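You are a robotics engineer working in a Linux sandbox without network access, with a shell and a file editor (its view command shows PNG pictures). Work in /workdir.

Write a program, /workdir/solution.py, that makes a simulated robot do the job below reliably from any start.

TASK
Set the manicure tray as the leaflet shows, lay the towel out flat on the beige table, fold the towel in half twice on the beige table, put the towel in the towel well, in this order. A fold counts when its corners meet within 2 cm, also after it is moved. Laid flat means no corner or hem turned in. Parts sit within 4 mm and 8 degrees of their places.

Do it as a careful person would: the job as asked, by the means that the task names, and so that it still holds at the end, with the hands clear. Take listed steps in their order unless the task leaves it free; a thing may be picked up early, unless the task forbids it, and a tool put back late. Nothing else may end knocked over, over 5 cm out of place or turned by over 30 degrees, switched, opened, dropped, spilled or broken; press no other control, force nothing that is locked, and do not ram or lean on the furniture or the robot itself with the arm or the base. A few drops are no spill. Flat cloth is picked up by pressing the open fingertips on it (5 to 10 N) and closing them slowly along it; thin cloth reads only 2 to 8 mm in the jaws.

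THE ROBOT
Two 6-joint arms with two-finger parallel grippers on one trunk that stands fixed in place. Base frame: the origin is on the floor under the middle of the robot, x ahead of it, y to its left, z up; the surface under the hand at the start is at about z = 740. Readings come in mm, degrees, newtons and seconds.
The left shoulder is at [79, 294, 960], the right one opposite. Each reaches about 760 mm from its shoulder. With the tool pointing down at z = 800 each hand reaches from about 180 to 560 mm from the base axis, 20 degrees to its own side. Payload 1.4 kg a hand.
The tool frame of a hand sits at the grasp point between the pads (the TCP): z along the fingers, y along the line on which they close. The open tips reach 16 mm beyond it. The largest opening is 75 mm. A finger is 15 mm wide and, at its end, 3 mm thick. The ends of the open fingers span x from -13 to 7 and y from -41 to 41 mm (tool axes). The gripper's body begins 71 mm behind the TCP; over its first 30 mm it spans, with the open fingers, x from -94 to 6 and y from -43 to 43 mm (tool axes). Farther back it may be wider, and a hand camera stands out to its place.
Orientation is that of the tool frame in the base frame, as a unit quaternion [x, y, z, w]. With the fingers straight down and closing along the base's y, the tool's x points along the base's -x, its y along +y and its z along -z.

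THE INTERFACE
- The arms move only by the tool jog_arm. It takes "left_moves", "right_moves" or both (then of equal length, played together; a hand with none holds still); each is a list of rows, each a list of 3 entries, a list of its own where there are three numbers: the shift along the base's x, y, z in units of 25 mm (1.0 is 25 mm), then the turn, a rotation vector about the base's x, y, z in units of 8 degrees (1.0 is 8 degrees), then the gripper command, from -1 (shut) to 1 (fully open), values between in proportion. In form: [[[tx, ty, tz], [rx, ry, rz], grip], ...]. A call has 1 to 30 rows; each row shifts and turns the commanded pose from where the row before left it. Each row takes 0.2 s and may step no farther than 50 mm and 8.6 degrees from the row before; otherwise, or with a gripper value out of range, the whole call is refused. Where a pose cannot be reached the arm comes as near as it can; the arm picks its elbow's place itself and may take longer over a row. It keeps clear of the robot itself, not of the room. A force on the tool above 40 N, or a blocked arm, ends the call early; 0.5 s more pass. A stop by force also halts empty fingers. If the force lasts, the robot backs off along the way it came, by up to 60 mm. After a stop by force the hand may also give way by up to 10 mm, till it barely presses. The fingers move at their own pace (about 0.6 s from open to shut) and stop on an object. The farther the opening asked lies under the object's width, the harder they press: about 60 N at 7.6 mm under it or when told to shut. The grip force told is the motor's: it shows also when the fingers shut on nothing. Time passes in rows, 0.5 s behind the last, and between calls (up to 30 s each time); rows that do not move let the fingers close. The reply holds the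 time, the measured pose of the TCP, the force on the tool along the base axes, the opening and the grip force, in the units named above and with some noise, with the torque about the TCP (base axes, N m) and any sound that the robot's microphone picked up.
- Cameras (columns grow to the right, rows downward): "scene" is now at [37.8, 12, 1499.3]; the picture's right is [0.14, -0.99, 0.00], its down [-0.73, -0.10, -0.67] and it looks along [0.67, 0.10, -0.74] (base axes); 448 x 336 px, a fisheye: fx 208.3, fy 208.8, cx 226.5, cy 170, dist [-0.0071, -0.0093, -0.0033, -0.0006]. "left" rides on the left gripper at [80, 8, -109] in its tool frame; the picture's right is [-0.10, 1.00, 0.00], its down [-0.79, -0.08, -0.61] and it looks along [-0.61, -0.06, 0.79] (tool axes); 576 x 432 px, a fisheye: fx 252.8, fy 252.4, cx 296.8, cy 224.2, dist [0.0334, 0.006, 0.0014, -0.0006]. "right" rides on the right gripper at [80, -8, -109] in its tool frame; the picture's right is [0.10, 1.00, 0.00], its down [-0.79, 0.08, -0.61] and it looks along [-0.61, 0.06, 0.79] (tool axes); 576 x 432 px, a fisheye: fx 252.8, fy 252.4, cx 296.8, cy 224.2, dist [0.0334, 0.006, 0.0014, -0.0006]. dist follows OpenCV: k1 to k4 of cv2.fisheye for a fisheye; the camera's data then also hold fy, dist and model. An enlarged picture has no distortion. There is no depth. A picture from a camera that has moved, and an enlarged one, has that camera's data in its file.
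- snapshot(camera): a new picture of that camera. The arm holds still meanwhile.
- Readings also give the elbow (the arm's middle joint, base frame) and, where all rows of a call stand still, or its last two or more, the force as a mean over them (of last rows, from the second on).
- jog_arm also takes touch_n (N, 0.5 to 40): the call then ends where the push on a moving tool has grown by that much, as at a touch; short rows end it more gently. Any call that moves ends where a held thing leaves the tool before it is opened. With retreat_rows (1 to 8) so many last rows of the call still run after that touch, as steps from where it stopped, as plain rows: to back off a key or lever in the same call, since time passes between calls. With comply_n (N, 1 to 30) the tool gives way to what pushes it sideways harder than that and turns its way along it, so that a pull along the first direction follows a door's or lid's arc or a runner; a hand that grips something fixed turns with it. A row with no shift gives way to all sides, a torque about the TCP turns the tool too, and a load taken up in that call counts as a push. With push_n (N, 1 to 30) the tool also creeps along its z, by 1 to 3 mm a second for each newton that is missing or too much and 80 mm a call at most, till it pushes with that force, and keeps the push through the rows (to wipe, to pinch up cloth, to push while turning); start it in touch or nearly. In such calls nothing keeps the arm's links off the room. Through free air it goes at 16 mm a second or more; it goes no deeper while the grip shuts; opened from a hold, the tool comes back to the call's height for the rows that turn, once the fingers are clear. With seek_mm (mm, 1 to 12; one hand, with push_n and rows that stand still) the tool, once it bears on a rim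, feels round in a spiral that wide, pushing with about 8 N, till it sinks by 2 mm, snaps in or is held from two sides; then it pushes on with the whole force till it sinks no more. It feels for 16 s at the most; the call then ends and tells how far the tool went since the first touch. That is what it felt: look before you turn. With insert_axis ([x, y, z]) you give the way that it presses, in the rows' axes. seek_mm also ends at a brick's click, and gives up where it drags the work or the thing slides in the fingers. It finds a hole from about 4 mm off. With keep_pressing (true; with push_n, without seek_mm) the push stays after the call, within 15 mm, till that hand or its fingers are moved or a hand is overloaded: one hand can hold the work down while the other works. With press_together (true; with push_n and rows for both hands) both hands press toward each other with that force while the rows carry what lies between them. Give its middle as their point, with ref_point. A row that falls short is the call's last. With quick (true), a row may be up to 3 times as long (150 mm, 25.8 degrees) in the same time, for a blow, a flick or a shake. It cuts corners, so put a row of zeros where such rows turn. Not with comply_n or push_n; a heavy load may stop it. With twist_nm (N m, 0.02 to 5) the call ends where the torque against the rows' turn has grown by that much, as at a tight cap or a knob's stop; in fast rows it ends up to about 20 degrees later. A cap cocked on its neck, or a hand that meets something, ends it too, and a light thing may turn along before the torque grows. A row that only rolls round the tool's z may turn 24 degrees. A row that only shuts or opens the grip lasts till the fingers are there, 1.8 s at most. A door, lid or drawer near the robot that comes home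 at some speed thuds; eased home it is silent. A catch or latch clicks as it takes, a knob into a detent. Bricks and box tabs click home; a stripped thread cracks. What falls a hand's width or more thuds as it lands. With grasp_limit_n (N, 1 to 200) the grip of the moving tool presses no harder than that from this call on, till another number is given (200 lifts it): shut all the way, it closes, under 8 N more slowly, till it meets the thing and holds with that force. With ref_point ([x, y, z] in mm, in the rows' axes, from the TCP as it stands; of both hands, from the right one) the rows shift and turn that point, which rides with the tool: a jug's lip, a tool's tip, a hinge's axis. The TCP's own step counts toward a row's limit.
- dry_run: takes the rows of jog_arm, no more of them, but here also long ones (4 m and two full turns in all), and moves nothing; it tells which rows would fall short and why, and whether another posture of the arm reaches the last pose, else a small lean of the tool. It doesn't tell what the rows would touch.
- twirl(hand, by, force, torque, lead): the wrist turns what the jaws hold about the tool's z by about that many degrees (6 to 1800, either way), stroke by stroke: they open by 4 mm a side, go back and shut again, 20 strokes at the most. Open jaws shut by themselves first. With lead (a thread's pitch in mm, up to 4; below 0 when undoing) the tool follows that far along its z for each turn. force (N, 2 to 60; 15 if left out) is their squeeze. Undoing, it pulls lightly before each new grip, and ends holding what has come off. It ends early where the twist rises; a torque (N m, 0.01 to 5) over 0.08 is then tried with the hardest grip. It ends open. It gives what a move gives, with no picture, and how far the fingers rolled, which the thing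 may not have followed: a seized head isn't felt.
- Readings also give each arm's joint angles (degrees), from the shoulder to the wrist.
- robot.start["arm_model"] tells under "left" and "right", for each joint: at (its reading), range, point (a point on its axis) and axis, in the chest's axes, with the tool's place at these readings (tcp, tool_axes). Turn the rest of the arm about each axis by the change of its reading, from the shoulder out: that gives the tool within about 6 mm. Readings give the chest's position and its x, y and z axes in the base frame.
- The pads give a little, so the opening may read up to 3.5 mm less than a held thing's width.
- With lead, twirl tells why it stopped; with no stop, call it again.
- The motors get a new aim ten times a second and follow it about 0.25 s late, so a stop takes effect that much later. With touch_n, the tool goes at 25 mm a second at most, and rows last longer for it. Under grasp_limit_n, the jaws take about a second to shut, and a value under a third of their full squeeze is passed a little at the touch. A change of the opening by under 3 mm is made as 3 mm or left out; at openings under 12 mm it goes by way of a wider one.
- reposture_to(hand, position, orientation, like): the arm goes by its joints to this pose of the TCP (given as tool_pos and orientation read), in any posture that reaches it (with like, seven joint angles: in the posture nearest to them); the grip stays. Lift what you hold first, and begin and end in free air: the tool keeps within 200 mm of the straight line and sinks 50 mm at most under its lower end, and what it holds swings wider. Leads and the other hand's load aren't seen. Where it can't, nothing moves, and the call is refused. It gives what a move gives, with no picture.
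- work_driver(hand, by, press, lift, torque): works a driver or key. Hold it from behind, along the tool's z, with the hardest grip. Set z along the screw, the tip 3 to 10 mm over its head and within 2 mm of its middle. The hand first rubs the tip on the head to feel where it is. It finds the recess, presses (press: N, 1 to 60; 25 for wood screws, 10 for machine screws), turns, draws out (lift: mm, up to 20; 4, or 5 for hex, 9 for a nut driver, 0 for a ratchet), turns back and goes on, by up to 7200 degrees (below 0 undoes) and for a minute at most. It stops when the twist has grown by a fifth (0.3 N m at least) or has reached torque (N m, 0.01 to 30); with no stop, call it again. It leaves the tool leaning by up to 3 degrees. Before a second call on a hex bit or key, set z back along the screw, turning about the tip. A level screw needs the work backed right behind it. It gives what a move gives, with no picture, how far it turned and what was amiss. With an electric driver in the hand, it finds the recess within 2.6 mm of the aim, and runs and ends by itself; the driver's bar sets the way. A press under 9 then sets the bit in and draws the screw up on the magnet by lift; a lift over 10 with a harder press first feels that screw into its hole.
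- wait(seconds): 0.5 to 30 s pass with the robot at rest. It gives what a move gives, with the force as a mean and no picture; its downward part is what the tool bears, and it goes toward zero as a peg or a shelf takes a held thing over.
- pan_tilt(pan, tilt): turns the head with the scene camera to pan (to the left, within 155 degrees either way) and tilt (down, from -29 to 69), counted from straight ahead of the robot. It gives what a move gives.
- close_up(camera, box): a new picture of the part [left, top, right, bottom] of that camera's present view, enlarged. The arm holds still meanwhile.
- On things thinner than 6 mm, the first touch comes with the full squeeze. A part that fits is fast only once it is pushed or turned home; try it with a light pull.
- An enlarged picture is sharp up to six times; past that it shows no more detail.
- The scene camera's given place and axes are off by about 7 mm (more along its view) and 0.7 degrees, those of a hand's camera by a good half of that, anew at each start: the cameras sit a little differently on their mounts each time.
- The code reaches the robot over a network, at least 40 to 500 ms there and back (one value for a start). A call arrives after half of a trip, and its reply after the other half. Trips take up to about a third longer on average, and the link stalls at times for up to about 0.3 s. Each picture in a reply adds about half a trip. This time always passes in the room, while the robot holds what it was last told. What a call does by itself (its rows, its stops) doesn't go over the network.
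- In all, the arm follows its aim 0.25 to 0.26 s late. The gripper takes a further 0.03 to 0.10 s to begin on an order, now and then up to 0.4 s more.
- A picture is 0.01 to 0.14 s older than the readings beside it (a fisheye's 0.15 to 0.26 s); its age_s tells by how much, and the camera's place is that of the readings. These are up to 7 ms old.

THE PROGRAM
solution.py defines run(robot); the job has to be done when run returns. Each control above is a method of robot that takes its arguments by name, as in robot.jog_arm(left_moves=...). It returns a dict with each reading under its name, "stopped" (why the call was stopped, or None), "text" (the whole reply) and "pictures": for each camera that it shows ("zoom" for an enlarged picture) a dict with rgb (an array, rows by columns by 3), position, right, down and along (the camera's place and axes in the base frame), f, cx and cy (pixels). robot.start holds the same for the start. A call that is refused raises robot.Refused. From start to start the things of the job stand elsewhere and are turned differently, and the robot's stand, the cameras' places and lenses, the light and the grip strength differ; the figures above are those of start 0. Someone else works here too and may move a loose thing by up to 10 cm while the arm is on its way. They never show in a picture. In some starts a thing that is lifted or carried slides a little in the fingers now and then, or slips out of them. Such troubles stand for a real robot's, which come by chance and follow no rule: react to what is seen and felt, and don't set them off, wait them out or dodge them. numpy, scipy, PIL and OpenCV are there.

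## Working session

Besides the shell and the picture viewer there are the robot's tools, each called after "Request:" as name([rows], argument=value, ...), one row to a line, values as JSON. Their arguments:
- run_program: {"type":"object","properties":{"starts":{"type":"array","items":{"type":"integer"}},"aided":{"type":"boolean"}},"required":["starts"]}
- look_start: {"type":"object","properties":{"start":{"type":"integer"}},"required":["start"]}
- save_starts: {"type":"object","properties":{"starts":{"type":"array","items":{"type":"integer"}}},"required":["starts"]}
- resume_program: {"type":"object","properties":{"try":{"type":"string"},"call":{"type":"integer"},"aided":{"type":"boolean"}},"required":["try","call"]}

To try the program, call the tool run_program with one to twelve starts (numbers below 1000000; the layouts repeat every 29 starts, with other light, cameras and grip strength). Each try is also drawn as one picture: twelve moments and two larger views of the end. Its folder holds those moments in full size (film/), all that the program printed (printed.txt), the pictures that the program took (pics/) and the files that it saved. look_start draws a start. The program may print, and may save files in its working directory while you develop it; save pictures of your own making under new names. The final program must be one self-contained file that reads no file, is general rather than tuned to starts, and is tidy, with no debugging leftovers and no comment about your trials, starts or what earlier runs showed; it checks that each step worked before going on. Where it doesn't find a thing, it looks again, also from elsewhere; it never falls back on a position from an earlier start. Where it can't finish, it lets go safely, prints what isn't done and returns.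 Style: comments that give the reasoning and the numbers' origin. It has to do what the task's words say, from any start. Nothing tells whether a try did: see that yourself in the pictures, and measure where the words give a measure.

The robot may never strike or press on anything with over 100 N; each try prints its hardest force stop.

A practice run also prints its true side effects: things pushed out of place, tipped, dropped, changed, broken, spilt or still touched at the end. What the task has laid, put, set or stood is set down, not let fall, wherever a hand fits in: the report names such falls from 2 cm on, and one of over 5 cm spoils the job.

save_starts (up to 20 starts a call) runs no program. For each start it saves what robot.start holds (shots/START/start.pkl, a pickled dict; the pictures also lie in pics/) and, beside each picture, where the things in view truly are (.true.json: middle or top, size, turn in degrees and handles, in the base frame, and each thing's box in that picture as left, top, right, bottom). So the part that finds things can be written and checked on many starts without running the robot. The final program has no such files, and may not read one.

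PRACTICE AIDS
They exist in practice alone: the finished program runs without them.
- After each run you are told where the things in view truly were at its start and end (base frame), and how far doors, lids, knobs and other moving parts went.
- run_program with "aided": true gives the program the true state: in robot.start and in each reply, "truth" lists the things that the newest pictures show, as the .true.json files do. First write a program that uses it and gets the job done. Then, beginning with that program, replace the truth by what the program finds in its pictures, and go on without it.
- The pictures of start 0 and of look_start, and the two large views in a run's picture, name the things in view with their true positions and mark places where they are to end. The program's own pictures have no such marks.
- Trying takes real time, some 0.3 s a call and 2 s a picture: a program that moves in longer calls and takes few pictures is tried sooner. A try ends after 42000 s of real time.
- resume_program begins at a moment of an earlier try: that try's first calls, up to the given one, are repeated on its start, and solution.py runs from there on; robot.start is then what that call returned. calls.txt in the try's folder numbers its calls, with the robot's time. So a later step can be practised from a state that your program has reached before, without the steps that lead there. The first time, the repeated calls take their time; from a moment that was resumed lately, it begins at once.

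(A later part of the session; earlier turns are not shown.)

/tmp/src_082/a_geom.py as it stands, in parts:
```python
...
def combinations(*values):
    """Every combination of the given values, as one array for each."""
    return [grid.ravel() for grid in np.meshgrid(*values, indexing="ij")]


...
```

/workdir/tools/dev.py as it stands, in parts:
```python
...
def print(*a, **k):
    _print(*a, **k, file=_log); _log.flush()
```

Request:
run_program(starts=[238,239,240,241,242,243,244,245,246,247,248,249])

```text
start 238: the program ran to its end; ended at 1278 s after 890 calls; force stops 0; side effects: none; picture: runs/084_start238/film.png
truly, at the start (base frame, mm): manicure tray middle [431.0, 30.0, 752.0], turned 102.0 degrees; hand lotion bottle middle [304.0, -271.0, 797.0], turned 25.0 degrees; cleanser bottle middle [562.0, -380.0, 782.0], turned -133.0 degrees; shine block middle [380.0, -383.0, 782.0], turned 25.0 degrees; salon file middle [523.0, -215.0, 805.0], turned -90.0 degrees; soaking cup middle [451.0, -374.0, 761.0], turned -165.0 degrees; cuticle cream jar middle [233.0, -209.0, 762.0], turned 113.0 degrees; dappen pot middle [447.0, -245.0, 766.0], turned -103.0 degrees; cuticle pusher middle [375.0, -295.0, 806.0], turned -90.0 degrees; towel middle [398.0, 211.0, 764.0], its own corners [[484.0, 286.0, 744.0], [406.0, 224.0, 743.0], [254.0, 142.0, 747.0], [420.0, 285.0, 755.0]], 23% lying open; beige table top [628.0, -390.0, 740.0], turned -90.0 degrees; towel well top [492.0, 42.0, 746.0], turned 102.0 degrees; manicure board middle [410.0, -255.0, 754.0], turned -90.0 degrees
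truly, at the end (base frame, mm): manicure tray middle [441.0, 0.0, 752.0], turned 98.0 degrees; hand lotion bottle middle [330.0, -98.0, 795.0], turned 77.0 degrees; cleanser bottle middle [322.0, -35.0, 788.0], turned -51.0 degrees; shine block middle [314.0, 21.0, 788.0], turned 98.0 degrees; salon file middle [308.0, 73.0, 801.0], turned -82.0 degrees; soaking cup middle [392.0, -83.0, 767.0], turned -102.0 degrees; cuticle cream jar middle [383.0, -18.0, 768.0], turned -166.0 degrees; dappen pot middle [375.0, 37.0, 764.0], turned 38.0 degrees; cuticle pusher middle [368.0, 85.0, 802.0], turned -53.0 degrees; towel middle [507.0, 4.0, 760.0], its own corners [[470.0, -74.0, 749.0], [462.0, -74.0, 785.0], [461.0, -88.0, 766.0], [456.0, -77.0, 763.0]], 27% lying open; beige table top [628.0, -390.0, 740.0], turned -90.0 degrees; towel well top [502.0, 8.0, 746.0], turned 98.0 degrees
Done.

start 239: the program ran to its end; ended at 1495 s after 804 calls; force stops 0; side effects: none; picture: runs/084_start239/film.png
truly, at the start (base frame, mm): manicure tray middle [424.0, 35.0, 752.0], turned -157.0 degrees; hand lotion bottle middle [531.0, -417.0, 789.0], turned 126.0 degrees; cleanser bottle middle [388.0, -378.0, 755.0], turned 1.0 degrees; shine block middle [341.0, -256.0, 790.0], turned 56.0 degrees; salon file middle [523.0, -215.0, 805.0], turned -90.0 degrees; soaking cup middle [272.0, -341.0, 766.0], turned -170.0 degrees; cuticle cream jar middle [461.0, -367.0, 762.0], turned -144.0 degrees; dappen pot middle [293.0, -261.0, 766.0], turned -168.0 degrees; cuticle pusher middle [375.0, -295.0, 806.0], turned -90.0 degrees; towel middle [515.0, 238.0, 768.0], its own corners [[599.0, 310.0, 744.0], [519.0, 249.0, 743.0], [372.0,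 165.0, 763.0], [547.0, 315.0, 751.0]], 23% lying open; beige table top [628.0, -390.0, 740.0], turned -90.0 degrees; towel well top [399.0, 92.0, 746.0], turned -157.0 degrees; manicure board middle [410.0, -255.0, 754.0], turned -90.0 degrees
truly, at the end (base frame, mm): manicure tray middle [427.0, 6.0, 752.0], turned -150.0 degrees; hand lotion bottle middle [558.0, -60.0, 795.0], turned -144.0 degrees; cleanser bottle middle [502.0, -92.0, 788.0], turned 48.0 degrees; shine block middle [454.0, -120.0, 788.0], turned 120.0 degrees; salon file middle [408.0, -146.0, 801.0], turned -150.0 degrees; soaking cup middle [521.0, -9.0, 767.0], turned 165.0 degrees; cuticle cream jar middle [464.0, -42.0, 768.0], turned -145.0 degrees; dappen pot middle [416.0, -69.0, 764.0], turned -64.0 degrees; cuticle pusher middle [374.0, -93.0, 802.0], turned -2.0 degrees; towel middle [393.0, 57.0, 759.0], its own corners [[491.0, 58.0, 754.0], [496.0, 59.0, 758.0], [478.0, 52.0, 778.0], [488.0, 73.0, 749.0]], 27% lying open; beige table top [628.0, -390.0, 740.0], turned -90.0 degrees; towel well top [396.0, 60.0, 746.0], turned -150.0 degrees
Tray: the cup looks different from each side
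Done.

start 240: the program ran to its end; ended at 1077 s after 742 calls; force stops 1, the hardest at 45 N; side effects: none; picture: runs/084_start240/film.png
truly, at the start (base frame, mm): manicure tray middle [437.0, -94.0, 752.0], turned -85.0 degrees; hand lotion bottle middle [365.0, -559.0, 789.0], turned -25.0 degrees; cleanser bottle middle [243.0, -297.0, 782.0], turned -88.0 degrees; shine block middle [412.0, -479.0, 782.0], turned 83.0 degrees; salon file middle [523.0, -315.0, 805.0], turned -90.0 degrees; soaking cup middle [249.0, -414.0, 767.0], turned -48.0 degrees; cuticle cream jar middle [300.0, -313.0, 770.0], turned -90.0 degrees; dappen pot middle [595.0, -360.0, 758.0], turned -163.0 degrees; cuticle pusher middle [375.0, -395.0, 806.0], turned -90.0 degrees; towel middle [478.0, 97.0, 763.0], its own corners [[582.0, 144.0, 746.0], [491.0, 105.0, 742.0], [312.0, 89.0, 752.0], [537.0, 157.0, 776.0]], 26% lying open; beige table top [627.0, -490.0, 740.0], turned -90.0 degrees; towel well top [375.0, -99.0, 746.0], turned -85.0 degrees; manicure board middle [410.0, -355.0, 754.0], turned -90.0 degrees
truly, at the end (base frame, mm): manicure tray middle [437.0, -94.0, 752.0], turned -85.0 degrees; hand lotion bottle middle [551.0, -3.0, 795.0], turned 39.0 degrees; cleanser bottle middle [557.0, -67.0, 788.0], turned 67.0 degrees; shine block middle [561.0, -122.0, 788.0], turned -175.0 degrees; salon file middle [566.0, -174.0, 801.0], turned -82.0 degrees; soaking cup middle [491.0, -14.0, 767.0], turned 92.0 degrees; cuticle cream jar middle [495.0, -80.0, 768.0], turned 21.0 degrees; dappen pot middle [500.0, -135.0, 764.0], turned -83.0 degrees; cuticle pusher middle [504.0, -183.0, 802.0], turned -145.0 degrees; towel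 middle [378.0, -107.0, 759.0], its own corners [[314.0, -176.0, 753.0], [324.0, -193.0, 752.0], [320.0, -180.0, 771.0], [328.0, -183.0, 749.0]], 26% lying open; beige table top [627.0, -490.0, 740.0], turned -90.0 degrees; towel well top [375.0, -99.0, 746.0], turned -85.0 degrees
Tray: the pot is no longer there
Done.

start 241: the program ran to its end; ended at 1130 s after 861 calls; force stops 0; side effects: none; picture: runs/084_start241/film.png
truly, at the start (base frame, mm): manicure tray middle [417.0, -14.0, 752.0], turned -173.0 degrees; hand lotion bottle middle [395.0, -294.0, 797.0], turned 99.0 degrees; cleanser bottle middle [347.0, -363.0, 790.0], turned -162.0 degrees; shine block middle [520.0, -284.0, 790.0], turned 177.0 degrees; salon file middle [595.0, -286.0, 805.0], turned -90.0 degrees; soaking cup middle [456.0, -415.0, 765.0], turned 100.0 degrees; cuticle cream jar middle [285.0, -341.0, 762.0], turned 178.0 degrees; cuticle pusher middle [447.0, -365.0, 806.0], turned -90.0 degrees; towel middle [457.0, 222.0, 764.0], its own corners [[539.0, 299.0, 744.0], [466.0, 230.0, 743.0], [315.0, 148.0, 749.0], [477.0, 308.0, 747.0]], 26% lying open; beige table top [677.0, -440.0, 740.0], turned -90.0 degrees; towel well top [409.0, 47.0, 746.0], turned -173.0 degrees; manicure board middle [482.0, -325.0, 754.0], turned -90.0 degrees
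truly, at the end (base frame, mm): manicure tray middle [415.0, -51.0, 752.0], turned -168.0 degrees; hand lotion bottle middle [522.0, -153.0, 795.0], turned 94.0 degrees; cleanser bottle middle [458.0, -166.0, 788.0], turned -105.0 degrees; shine block middle [404.0, -177.0, 788.0], turned -168.0 degrees; salon file middle [353.0, -190.0, 801.0], turned 12.0 degrees; soaking cup middle [502.0, -93.0, 767.0], turned -53.0 degrees; cuticle cream jar middle [438.0, -108.0, 768.0], turned 54.0 degrees; dappen pot middle [384.0, -119.0, 764.0], turned -138.0 degrees; cuticle pusher middle [337.0, -129.0, 802.0], turned 12.0 degrees; towel middle [392.0, 8.0, 760.0], its own corners [[487.0, -11.0, 755.0], [493.0, -14.0, 760.0], [481.0, -4.0, 785.0], [487.0, -1.0, 749.0]], 26% lying open; beige table top [677.0, -440.0, 740.0], turned -90.0 degrees; towel well top [402.0, 10.0, 746.0], turned -168.0 degrees
Tray: the pot cannot be set down as it is held
Done.

start 242: the program ran to its end; ended at 1221 s after 804 calls; force stops 0; side effects: none; picture: runs/084_start242/film.png
truly, at the start (base frame, mm): manicure tray middle [421.0, -88.0, 752.0], turned -79.0 degrees; hand lotion bottle middle [588.0, -526.0, 789.0], turned -62.0 degrees; cleanser bottle middle [578.0, -263.0, 755.0], turned -74.0 degrees; shine block middle [342.0, -317.0, 790.0], turned -7.0 degrees; salon file middle [496.0, -290.0, 805.0], turned -83.0 degrees; soaking cup middle [285.0, -442.0, 766.0], turned 34.0 degrees; cuticle cream jar middle [556.0, -364.0, 767.0], turned -107.0 degrees; dappen pot middle [487.0, -487.0, 758.0], turned 48.0 degrees; cuticle pusher middle [358.0, -386.0, 806.0], turned -83.0 degrees; towel middle [487.0, 195.0, 761.0], its own corners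 [[583.0, 252.0, 746.0], [495.0, 203.0, 742.0], [325.0, 166.0, 751.0], [539.0, 282.0, 748.0]], 32% lying open; beige table top [627.0, -490.0, 740.0], turned -90.0 degrees; towel well top [360.0, -100.0, 746.0], turned -79.0 degrees; manicure board middle [388.0, -342.0, 754.0], turned -83.0 degrees
truly, at the end (base frame, mm): manicure tray middle [425.0, -118.0, 752.0], turned -73.0 degrees; hand lotion bottle middle [519.0, -4.0, 795.0], turned 47.0 degrees; cleanser bottle middle [537.0, -66.0, 788.0], turned 17.0 degrees; shine block middle [552.0, -119.0, 788.0], turned 17.0 degrees; salon file middle [569.0, -170.0, 801.0], turned -73.0 degrees; soaking cup middle [461.0, -27.0, 767.0], turned 120.0 degrees; cuticle cream jar middle [479.0, -92.0, 768.0], turned -38.0 degrees; dappen pot middle [496.0, -145.0, 764.0], turned 113.0 degrees; cuticle pusher middle [510.0, -192.0, 802.0], turned -126.0 degrees; towel middle [367.0, -125.0, 758.0], its own corners [[333.0, -217.0, 753.0], [323.0, -222.0, 758.0], [340.0, -216.0, 769.0], [340.0, -219.0, 749.0]], 27% lying open; beige table top [627.0, -490.0, 740.0], turned -90.0 degrees; towel well top [366.0, -136.0, 746.0], turned -73.0 degrees
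Done.

start 243: the program ran to its end; ended at 3201 s after 1634 calls; force stops 0; side effects: none; picture: runs/084_start243/film.png
truly, at the start (base frame, mm): manicure tray middle [427.0, 31.0, 752.0], turned 169.0 degrees; hand lotion bottle middle [463.0, -464.0, 789.0], turned 178.0 degrees; cleanser bottle middle [624.0, -253.0, 782.0], turned -70.0 degrees; shine block middle [366.0, -492.0, 782.0], turned -173.0 degrees; salon file middle [523.0, -215.0, 805.0], turned -90.0 degrees; soaking cup middle [609.0, -359.0, 761.0], turned -146.0 degrees; cuticle cream jar middle [390.0, -396.0, 762.0], turned 166.0 degrees; dappen pot middle [291.0, -265.0, 766.0], turned -54.0 degrees; cuticle pusher middle [375.0, -295.0, 806.0], turned -90.0 degrees; towel middle [410.0, 258.0, 764.0], its own corners [[506.0, 312.0, 744.0], [418.0, 260.0, 743.0], [259.0, 213.0, 747.0], [461.0, 342.0, 747.0]], 29% lying open; beige table top [627.0, -390.0, 740.0], turned -90.0 degrees; towel well top [439.0, 92.0, 746.0], turned 169.0 degrees; manicure board middle [410.0, -255.0, 754.0], turned -90.0 degrees
truly, at the end (base frame, mm): manicure tray middle [476.0, -90.0, 752.0], turned 163.0 degrees; hand lotion bottle middle [519.0, -230.0, 795.0], turned -77.0 degrees; cleanser bottle middle [458.0, -211.0, 788.0], turned -86.0 degrees; shine block middle [403.0, -195.0, 788.0], turned 163.0 degrees; salon file middle [354.0, -181.0, 801.0], turned 163.0 degrees; soaking cup middle [532.0, -169.0, 767.0], turned -176.0 degrees; cuticle cream jar middle [468.0, -150.0, 768.0], turned 75.0 degrees; dappen pot middle [415.0, -133.0, 764.0], turned 18.0 degrees; cuticle pusher middle [369.0, -120.0, 802.0], turned -33.0 degrees; towel middle [491.0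, -23.0, 758.0], its own corners [[585.0, 8.0, 760.0], [587.0, 12.0, 753.0], [587.0, -1.0, 749.0], [582.0, 9.0, 766.0]], 27% lying open; beige table top [627.0, -390.0, 740.0], turned -90.0 degrees; towel well top [494.0, -31.0, 746.0], turned 163.0 degrees
Towel: the arm stopped: stopped in row 4 (left hand): the held thing left the tool; the commanded pose is now the measured one
Done.

start 244: the program ran to its end; ended at 1283 s after 740 calls; force stops 0; side effects: none; picture: runs/084_start244/film.png
truly, at the start (base frame, mm): manicure tray middle [358.0, -25.0, 752.0], turned -49.0 degrees; hand lotion bottle middle [441.0, -368.0, 797.0], turned -141.0 degrees; cleanser bottle middle [263.0, -489.0, 782.0], turned -69.0 degrees; shine block middle [486.0, -509.0, 782.0], turned 91.0 degrees; salon file middle [473.0, -265.0, 805.0], turned -90.0 degrees; soaking cup middle [255.0, -272.0, 769.0], turned 70.0 degrees; cuticle cream jar middle [293.0, -423.0, 762.0], turned -64.0 degrees; dappen pot middle [537.0, -410.0, 758.0], turned -161.0 degrees; cuticle pusher middle [325.0, -345.0, 806.0], turned -90.0 degrees; towel middle [441.0, 224.0, 764.0], its own corners [[523.0, 302.0, 744.0], [449.0, 236.0, 743.0], [291.0, 167.0, 749.0], [479.0, 302.0, 768.0]], 26% lying open; beige table top [577.0, -440.0, 740.0], turned -90.0 degrees; towel well top [312.0, -66.0, 746.0], turned -49.0 degrees; manicure board middle [360.0, -305.0, 754.0], turned -90.0 degrees
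truly, at the end (base frame, mm): manicure tray middle [360.0, -31.0, 752.0], turned -48.0 degrees; hand lotion bottle middle [394.0, 111.0, 795.0], turned -23.0 degrees; cleanser bottle middle [438.0, 64.0, 788.0], turned 123.0 degrees; shine block middle [475.0, 23.0, 788.0], turned 133.0 degrees; salon file middle [510.0, -15.0, 801.0], turned -47.0 degrees; soaking cup middle [352.0, 65.0, 767.0], turned 22.0 degrees; cuticle cream jar middle [397.0, 16.0, 768.0], turned -7.0 degrees; dappen pot middle [435.0, -24.0, 764.0], turned 32.0 degrees; cuticle pusher middle [467.0, -60.0, 802.0], turned -108.0 degrees; towel middle [310.0, -69.0, 758.0], its own corners [[333.0, -167.0, 755.0], [331.0, -168.0, 766.0], [344.0, -156.0, 771.0], [342.0, -163.0, 749.0]], 26% lying open; beige table top [577.0, -440.0, 740.0], turned -90.0 degrees; towel well top [314.0, -73.0, 746.0], turned -48.0 degrees
Done.

start 245: the program ran to its end; ended at 1703 s after 966 calls; force stops 0; side effects: none; picture: runs/084_start245/film.png
truly, at the start (base frame, mm): manicure tray middle [429.0, -88.0, 752.0], turned 179.0 degrees; hand lotion bottle middle [619.0, -229.0, 789.0], turned 171.0 degrees; cleanser bottle middle [653.0, -424.0, 782.0], turned 52.0 degrees; shine block middle [709.0, -484.0, 782.0], turned 43.0 degrees; salon file middle [573.0, -315.0, 805.0], turned -90.0 degrees; soaking cup middle [492.0, -391.0, 769.0], turned -89.0 degrees; cuticle cream jar middle [293.0, -311.0, 766.0], turned -96.0 degrees; dappen pot middle [472.0, -488.0, 758.0], turned -34.0 degrees; cuticle pusher middle [425.0, -395.0, 806.0], turned -90.0 degrees; towel middle [480.0, 211.0, 762.0], its own corners [[578.0, 265.0, 745.0], [489.0, 219.0, 743.0],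 [322.0, 187.0, 769.0], [538.0, 294.0, 750.0]], 31% lying open; beige table top [677.0, -490.0, 740.0], turned -90.0 degrees; towel well top [430.0, -26.0, 746.0], turned 179.0 degrees; manicure board middle [460.0, -355.0, 754.0], turned -90.0 degrees
truly, at the end (base frame, mm): manicure tray middle [434.0, -115.0, 752.0], turned 180.0 degrees; hand lotion bottle middle [515.0, -237.0, 795.0], turned -159.0 degrees; cleanser bottle middle [450.0, -236.0, 788.0], turned 51.0 degrees; shine block middle [395.0, -237.0, 788.0], turned 93.0 degrees; salon file middle [342.0, -238.0, 801.0], turned 0.0 degrees; soaking cup middle [509.0, -175.0, 767.0], turned -70.0 degrees; cuticle cream jar middle [443.0, -175.0, 768.0], turned 116.0 degrees; dappen pot middle [387.0, -175.0, 764.0], turned -146.0 degrees; cuticle pusher middle [339.0, -174.0, 802.0], turned -1.0 degrees; towel middle [416.0, -61.0, 760.0], its own corners [[506.0, -87.0, 749.0], [501.0, -89.0, 773.0], [510.0, -103.0, 762.0], [509.0, -99.0, 753.0]], 25% lying open; beige table top [677.0, -490.0, 740.0], turned -90.0 degrees; towel well top [434.0, -53.0, 746.0], turned 180.0 degrees
Done.

start 246: the program ran to its end; ended at 1269 s after 767 calls; force stops 0; side effects: none; picture: runs/084_start246/film.png
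truly, at the start (base frame, mm): manicure tray middle [397.0, 21.0, 752.0], turned -97.0 degrees; hand lotion bottle middle [462.0, -459.0, 789.0], turned -94.0 degrees; cleanser bottle middle [281.0, -411.0, 782.0], turned 128.0 degrees; shine block middle [503.0, -338.0, 790.0], turned -150.0 degrees; salon file middle [479.0, -264.0, 805.0], turned -92.0 degrees; soaking cup middle [283.0, -486.0, 761.0], turned 106.0 degrees; cuticle cream jar middle [368.0, -427.0, 762.0], turned -46.0 degrees; dappen pot middle [430.0, -283.0, 766.0], turned 24.0 degrees; cuticle pusher middle [329.0, -339.0, 806.0], turned -92.0 degrees; towel middle [345.0, 234.0, 763.0], its own corners [[426.0, 312.0, 744.0], [352.0, 245.0, 743.0], [194.0, 164.0, 749.0], [370.0, 313.0, 747.0]], 27% lying open; beige table top [577.0, -440.0, 740.0], turned -90.0 degrees; towel well top [336.0, 29.0, 746.0], turned -97.0 degrees; manicure board middle [365.0, -300.0, 754.0], turned -92.0 degrees
truly, at the end (base frame, mm): manicure tray middle [401.0, -5.0, 752.0], turned -92.0 degrees; hand lotion bottle middle [526.0, 74.0, 795.0], turned -49.0 degrees; cleanser bottle middle [524.0, 9.0, 788.0], turned -81.0 degrees; shine block middle [522.0, -47.0, 788.0], turned -92.0 degrees; salon file middle [521.0, -100.0, 801.0], turned -92.0 degrees; soaking cup middle [463.0, 70.0, 767.0], turned 180.0 degrees; cuticle cream jar middle [461.0, 3.0, 768.0], turned -16.0 degrees; dappen pot middle [459.0, -53.0, 764.0], turned 131.0 degrees; cuticle pusher middle [458.0, -101.0, 802.0], turned -2.0 degrees; towel middle [346.0, 1.0, 758.0], its own corners [[284.0, -76.0, 754.0], [293.0, -85.0, 763.0], [295.0, -79.0, 775.0], [293.0, -80.0, 749.0]], 26% lying open; beige table top [577.0,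 -440.0, 740.0], turned -90.0 degrees; towel well top [339.0, -3.0, 746.0], turned -92.0 degrees
Done.

start 247: the program ran to its end; ended at 1090 s after 732 calls; force stops 0; side effects: none; picture: runs/084_start247/film.png
truly, at the start (base frame, mm): manicure tray middle [456.0, -40.0, 752.0], turned -102.0 degrees; hand lotion bottle middle [530.0, -504.0, 789.0], turned -154.0 degrees; cleanser bottle middle [588.0, -462.0, 782.0], turned 166.0 degrees; shine block middle [291.0, -218.0, 782.0], turned 171.0 degrees; soaking cup middle [290.0, -340.0, 765.0], turned 88.0 degrees; cuticle cream jar middle [330.0, -469.0, 762.0], turned -130.0 degrees; cuticle pusher middle [425.0, -345.0, 806.0], turned -90.0 degrees; towel middle [457.0, 189.0, 764.0], its own corners [[532.0, 274.0, 744.0], [463.0, 201.0, 743.0], [313.0, 115.0, 753.0], [486.0, 270.0, 750.0]], 27% lying open; beige table top [677.0, -440.0, 740.0], turned -90.0 degrees; towel well top [395.0, -27.0, 746.0], turned -102.0 degrees; manicure board middle [460.0, -305.0, 754.0], turned -90.0 degrees
truly, at the end (base frame, mm): manicure tray middle [455.0, -52.0, 752.0], turned -100.0 degrees; hand lotion bottle middle [589.0, 9.0, 795.0], turned -118.0 degrees; cleanser bottle middle [579.0, -56.0, 788.0], turned -111.0 degrees; shine block middle [569.0, -110.0, 788.0], turned 81.0 degrees; salon file middle [560.0, -161.0, 801.0], turned -99.0 degrees; soaking cup middle [526.0, 13.0, 767.0], turned 155.0 degrees; cuticle cream jar middle [516.0, -53.0, 768.0], turned -108.0 degrees; dappen pot middle [507.0, -107.0, 764.0], turned 62.0 degrees; cuticle pusher middle [499.0, -155.0, 802.0], turned -6.0 degrees; towel middle [395.0, -42.0, 758.0], its own corners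 [[319.0, -108.0, 752.0], [329.0, -125.0, 758.0], [332.0, -107.0, 776.0], [333.0, -115.0, 749.0]], 27% lying open; beige table top [677.0, -440.0, 740.0], turned -90.0 degrees; towel well top [394.0, -41.0, 746.0], turned -100.0 degrees
Done.

start 248: the program ran to its end; ended at 1685 s after 1126 calls; force stops 0; side effects: none; picture: runs/084_start248/film.png
truly, at the start (base frame, mm): manicure tray middle [414.0, -6.0, 752.0], turned -79.0 degrees; hand lotion bottle middle [270.0, -291.0, 797.0], turned 104.0 degrees; cleanser bottle middle [592.0, -247.0, 755.0], turned -90.0 degrees; shine block middle [439.0, -470.0, 782.0], turned 2.0 degrees; salon file middle [512.0, -210.0, 805.0], turned -90.0 degrees; soaking cup middle [504.0, -409.0, 761.0], turned 66.0 degrees; cuticle cream jar middle [290.0, -209.0, 770.0], turned -90.0 degrees; dappen pot middle [585.0, -328.0, 758.0], turned -136.0 degrees; cuticle pusher middle [365.0, -291.0, 806.0], turned -90.0 degrees; towel middle [384.0, 307.0, 763.0], its own corners [[495.0, 341.0, 745.0], [401.0, 313.0, 743.0], [220.0, 313.0, 751.0], [448.0, 367.0, 752.0]], 28% lying open; beige table top [628.0, -390.0, 740.0], turned -90.0 degrees; towel well top [353.0, -18.0, 746.0], turned -79.0 degrees; manicure board middle [400.0, -251.0, 754.0], turned -90.0 degrees
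truly, at the end (base frame, mm): manicure tray middle [416.0, -10.0, 752.0], turned -77.0 degrees; hand lotion bottle middle [516.0, 96.0, 795.0], turned 87.0 degrees; cleanser bottle middle [531.0, 34.0, 788.0], turned 6.0 degrees; shine block middle [542.0, -20.0, 788.0], turned 13.0 degrees; salon file middle [555.0, -70.0, 801.0], turned -77.0 degrees; soaking cup middle [457.0, 77.0, 767.0], turned 94.0 degrees; cuticle cream jar middle [471.0, 12.0, 768.0], turned -106.0 degrees; dappen pot middle [484.0, -42.0, 764.0], turned -77.0 degrees; cuticle pusher middle [495.0, -88.0, 802.0], turned 14.0 degrees; towel middle [361.0, -24.0, 758.0], its own corners [[324.0, -116.0, 754.0], [313.0, -117.0, 763.0], [321.0, -108.0, 768.0], [336.0, -117.0, 749.0]], 28% lying open; beige table top [628.0, -390.0, 740.0], turned -90.0 degrees; towel well top [355.0, -24.0, 746.0], turned -77.0 degrees
Done.

start 249: the program ran to its end; ended at 1296 s after 718 calls; force stops 0; side effects: none; picture: runs/084_start249/film.png
truly, at the start (base frame, mm): manicure tray middle [458.0, -15.0, 752.0], turned -104.0 degrees; hand lotion bottle middle [530.0, -233.0, 797.0], turned 174.0 degrees; cleanser bottle middle [525.0, -377.0, 782.0], turned 8.0 degrees; shine block middle [392.0, -367.0, 782.0], turned 134.0 degrees; salon file middle [573.0, -215.0, 805.0], turned -90.0 degrees; soaking cup middle [648.0, -313.0, 761.0], turned -71.0 degrees; cuticle cream jar middle [350.0, -213.0, 770.0], turned -90.0 degrees; dappen pot middle [512.0, -474.0, 758.0], turned 72.0 degrees; cuticle pusher middle [425.0, -295.0, 806.0], turned -90.0 degrees; towel middle [447.0, 195.0, 766.0], its own corners [[535.0, 265.0, 744.0], [451.0, 212.0, 743.0], [298.0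, 131.0, 759.0], [510.0, 226.0, 810.0]], 22% lying open; beige table top [678.0, -390.0, 740.0], turned -90.0 degrees; towel well top [398.0, -1.0, 746.0], turned -104.0 degrees; manicure board middle [460.0, -255.0, 754.0], turned -90.0 degrees
truly, at the end (base frame, mm): manicure tray middle [458.0, -15.0, 752.0], turned -104.0 degrees; hand lotion bottle middle [596.0, 36.0, 795.0], turned 159.0 degrees; cleanser bottle middle [581.0, -27.0, 788.0], turned 53.0 degrees; shine block middle [569.0, -81.0, 788.0], turned 166.0 degrees; salon file middle [557.0, -132.0, 801.0], turned -104.0 degrees; soaking cup middle [534.0, 44.0, 767.0], turned -55.0 degrees; cuticle cream jar middle [518.0, -20.0, 768.0], turned -120.0 degrees; dappen pot middle [506.0, -74.0, 764.0], turned 105.0 degrees; cuticle pusher middle [495.0, -120.0, 802.0], turned -16.0 degrees; towel middle [401.0, 1.0, 758.0], its own corners [[327.0, -64.0, 752.0], [325.0, -69.0, 759.0], [340.0, -65.0, 770.0], [333.0, -70.0, 749.0]], 27% lying open; beige table top [678.0, -390.0, 740.0], turned -90.0 degrees; towel well top [398.0, -1.0, 746.0], turned -104.0 degrees
Done.
```

```bash
cd /workdir; ls runs/084_start243 | head; cat tools/endgap.py | cut -c1-200 | tail -12; cat > tools/eg.py <<'E'
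import sys,numpy as np,itertools
for l in sys.stdin:
    v=list(map(float,l.split()))
    if not v: continue
    c=np.array(v[1:]).reshape(4,3); d=lambda i,j,n=2: np.linalg.norm((c[i]-c[j])[:n])
    print(int(v[0]),'L%d'%(v[0]%29),'strict %.1f'%max(d(i,j) for i,j in itertools.combinations(range(4),2)),'adjacent',[round(d(i,(i+1)%4)) for i in range(4)],'from mean %.1f'%np.linalg.norm(c[:,:2]-c[:,:2].mean(0),axis=1).max(),'3D %.0f'%max(d(i,j,3) for i,j in itertools.combinations(range(4),2)))
E
python tools/eg.py <<'E'
238 470 -74 749 462 -74 785 461 -88 766 456 -77 763
239 491 58 754 496 59 758 478 52 778 488 73 749
240 314 -176 753 324 -193 752 320 -180 771 328 -183 749
241 487 -11 755 493 -14 760 481 -4 785 487 -1 749
242 333 -217 753 323 -222 758 340 -216 769 340 -219 749
243 585 8 760 587 12 753 587 -1 749 582 9 766
244 333 -167 755 331 -168 766 344 -156 771 342 -163 749
245 506 -87 749 501 -89 773 510 -103 762 509 -99 753
246 284 -76 754 293 -85 763 295 -79 775 293 -80 749
247 319 -108 752 329 -125 758 332 -107 776 333 -115 749
248 324 -116 754 313 -117 763 321 -108 768 336 -117 749
249 327 -64 752 325 -69 759 340 -65 770 333 -70 749
E
```

```text
calls.txt
film
film.png
pics
printed.txt
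solution.py
import sys,numpy as np
from scipy.spatial.distance import pdist
C={226:[[570,-185,761],[581,-183,753],[570,-187,749],[563,-184,766]],227:[[421,-100,762],[416,-103,753],[402,-104,749],[403,-104,771]],228:[[461,-31,753],[465,-19,760],[458,-26,767],[458,-42,749]],229
for k,c in C.items(): c=np.array(c,float); print(k,'horizontal %.0f  3d %.0f'%(pdist(c[:,:2]).max(),pdist(c).max()))
238 L6 strict 16.6 adjacent [8, 14, 12, 14] from mean 9.8 3D 37
239 L7 strict 23.3 adjacent [5, 19, 23, 15] from mean 13.3 3D 37
240 L8 strict 19.7 adjacent [20, 14, 9, 16] from mean 10.3 3D 24
241 L9 strict 15.6 adjacent [7, 16, 7, 10] from mean 8.8 3D 37
242 L10 strict 18.0 adjacent [11, 18, 3, 7] from mean 11.5 3D 21
243 L11 strict 13.0 adjacent [4, 13, 11, 3] from mean 8.2 3D 20
244 L12 strict 17.7 adjacent [2, 18, 7, 10] from mean 9.9 3D 23
245 L13 strict 16.6 adjacent [5, 17, 4, 12] from mean 9.2 3D 25
246 L14 strict 12.7 adjacent [13, 6, 2, 10] from mean 8.3 3D 26
247 L15 strict 19.7 adjacent [20, 18, 8, 16] from mean 11.3 3D 28
248 L16 strict 23.0 adjacent [11, 12, 17, 12] from mean 12.7 3D 27
249 L17 strict 15.5 adjacent [5, 16, 9, 8] from mean 9.0 3D 23
```

View /workdir/runs/084_start243/film.png

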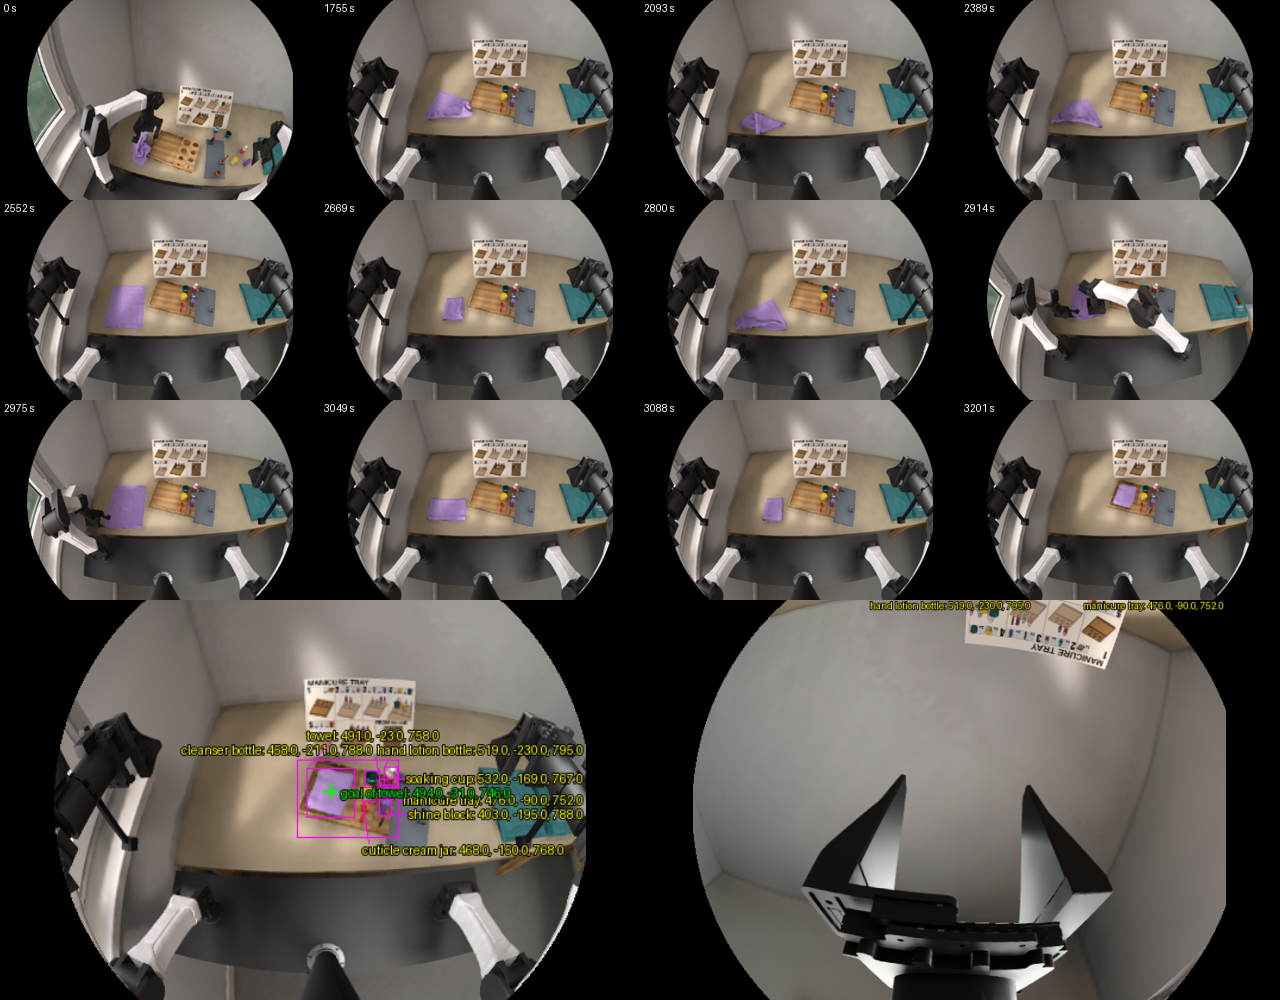

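```bash
cd /workdir && cat tools/tpics.py; ls runs/084_start243/pics | grep scene.png | head -24 | tr '\n' ' '; python - <<'E'
import glob,cv2,numpy as np
fs=sorted(glob.glob('/workdir/runs/084_start243/pics/*_scene.png'),key=lambda f:int(f.split('/')[-1].split('_')[0]))[:24]
ims=[]
for f in fs:
    im=cv2.imread(f)[60:260,90:380].copy(); cv2.putText(im,f.split('/')[-1][:4],(3,14),0,.5,(255,255,255),1); ims.append(im)
cv2.imwrite('/workdir/v/m.png',np.vstack([np.hstack(ims[i:i+6]) for i in range(0,24,6)]))
E
```

```text
# tpics.py out batch start:lastN ...   towel zooms of unaided runs
import sys,glob,json,cv2,numpy as np
rows=[]
for a in sys.argv[3:]:
    s,n=a.split(':'); fs=sorted(glob.glob(f'/workdir/runs/{sys.argv[2]}_start{s}/pics/*_zoom.png'),key=lambda f:int(f.split('/')[-1].split('_')[0])); L=[]
    for f in fs:
        if json.load(open(f[:-3]+'json'))['position'][2]<1400: continue
        im=cv2.imread(f); c=np.log(im.astype(float)+8); m=np.minimum(c[...,0]-c[...,1],3*(c[...,2]-c[...,1])+.3)>.12
        if m.mean()>.11 and (not L or im.shape!=L[-1][1].shape or np.abs(cv2.blur(im,(9,9)).astype(float)-cv2.blur(L[-1][1],(9,9))).mean()>4): L.append((f,im))
    print(s,[f.split('/')[-1][:-9] for f,_ in L][:40])
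    lo,hi=(map(int,n.split('/')) if '/' in n else (-int(n),None))
    for f,im in L[lo:hi]:
        k=330/max(im.shape[:2]); im=cv2.resize(im,None,fx=k,fy=k,interpolation=cv2.INTER_AREA); o=np.zeros((330,330,3),np.uint8); o[:im.shape[0],:im.shape[1]]=im; cv2.putText(o,s+' '+f.split('/')[-1][:-9],(3,14),0,.5,(255,255,255),1); rows.append(o)
rows+=[rows[0]*0]*(-len(rows)%4); cv2.imwrite(sys.argv[1],np.vstack([np.hstack(rows[i:i+4]) for i in range(0,len(rows),4)]))
000_scene.png 010_scene.png 1005_scene.png 1027_scene.png 1029_scene.png 1033_scene.png 1044_scene.png 1046_scene.png 1048_scene.png 1052_scene.png 1066_scene.png 1068_scene.png 1072_scene.png 1087_scene.png 1089_scene.png 1093_scene.png 1098_scene.png 1121_scene.png 1123_scene.png 1127_scene.png 1140_scene.png 1142_scene.png 1146_scene.png 1161_scene.png 
```

View /workdir/v/m.png

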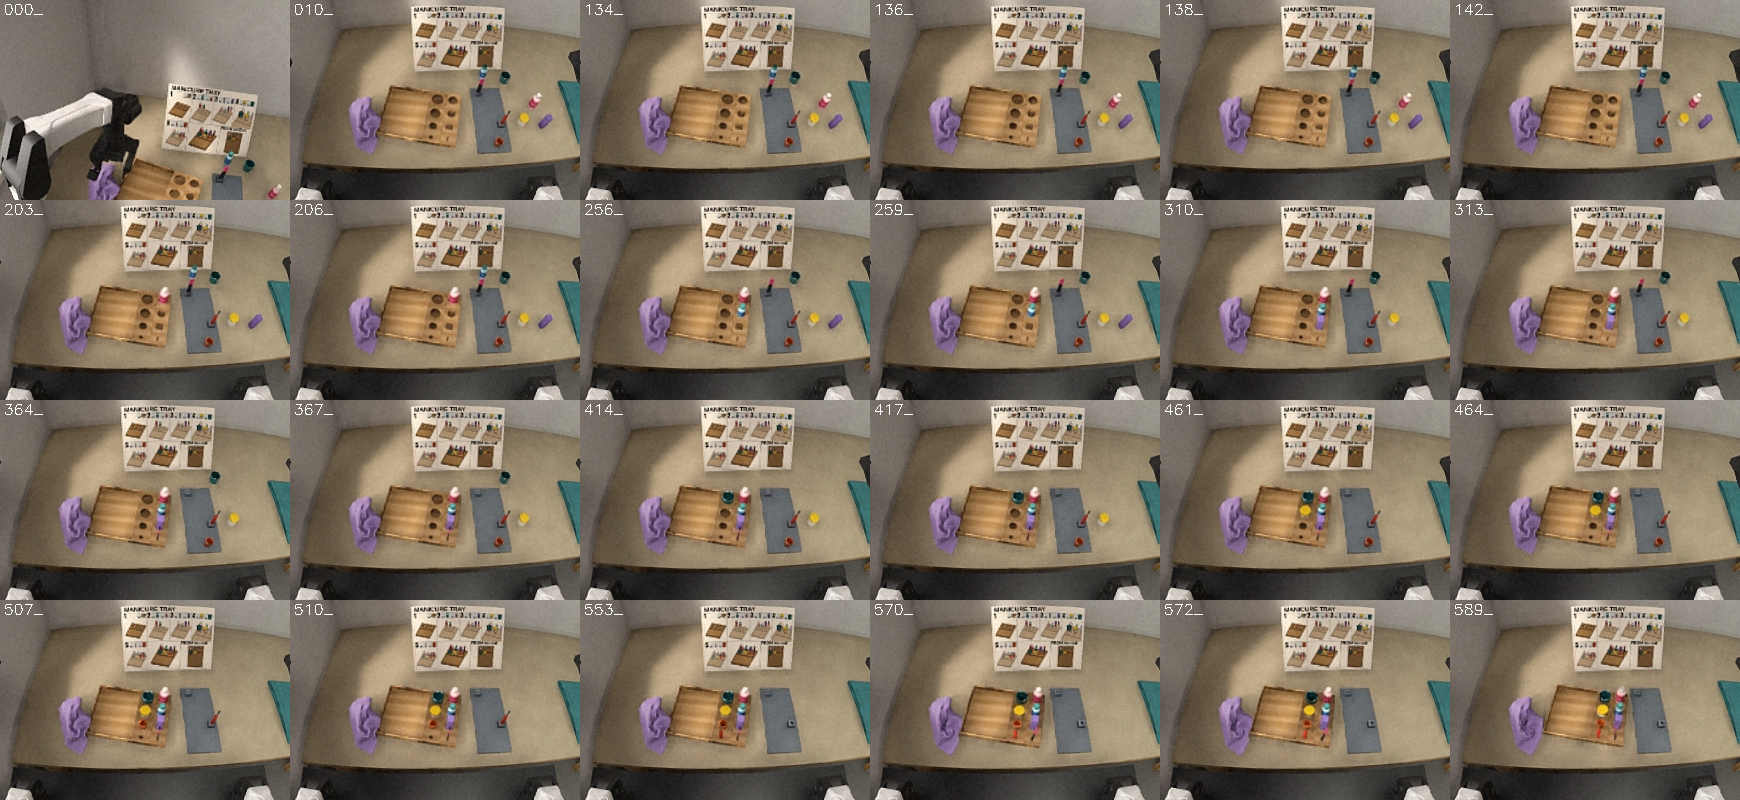

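```bash
cd /workdir && python - <<'E'
import glob,cv2,numpy as np
fs=sorted(glob.glob('/workdir/runs/084_start243/pics/*_scene.png'),key=lambda f:int(f.split('/')[-1].split('_')[0]))[23:]
ims=[];last=None
for f in fs:
    im=cv2.imread(f)[100:250,80:320].copy()
    if last is not None and np.abs(cv2.blur(im,(5,5)).astype(float)-last).mean()<2.5: continue
    last=cv2.blur(im,(5,5)).astype(float)
    if (im.max(2)<45).mean()>.22: continue
    cv2.putText(im,f.split('/')[-1][:4],(3,14),0,.5,(255,255,255),1); ims.append(im)
print(len(ims)); ims=ims[:56]; ims+=[ims[0]*0]*(-len(ims)%7)
cv2.imwrite('/workdir/v/m.png',np.vstack([np.hstack(ims[i:i+7]) for i in range(0,len(ims),7)]))
E
```

```text
96
```

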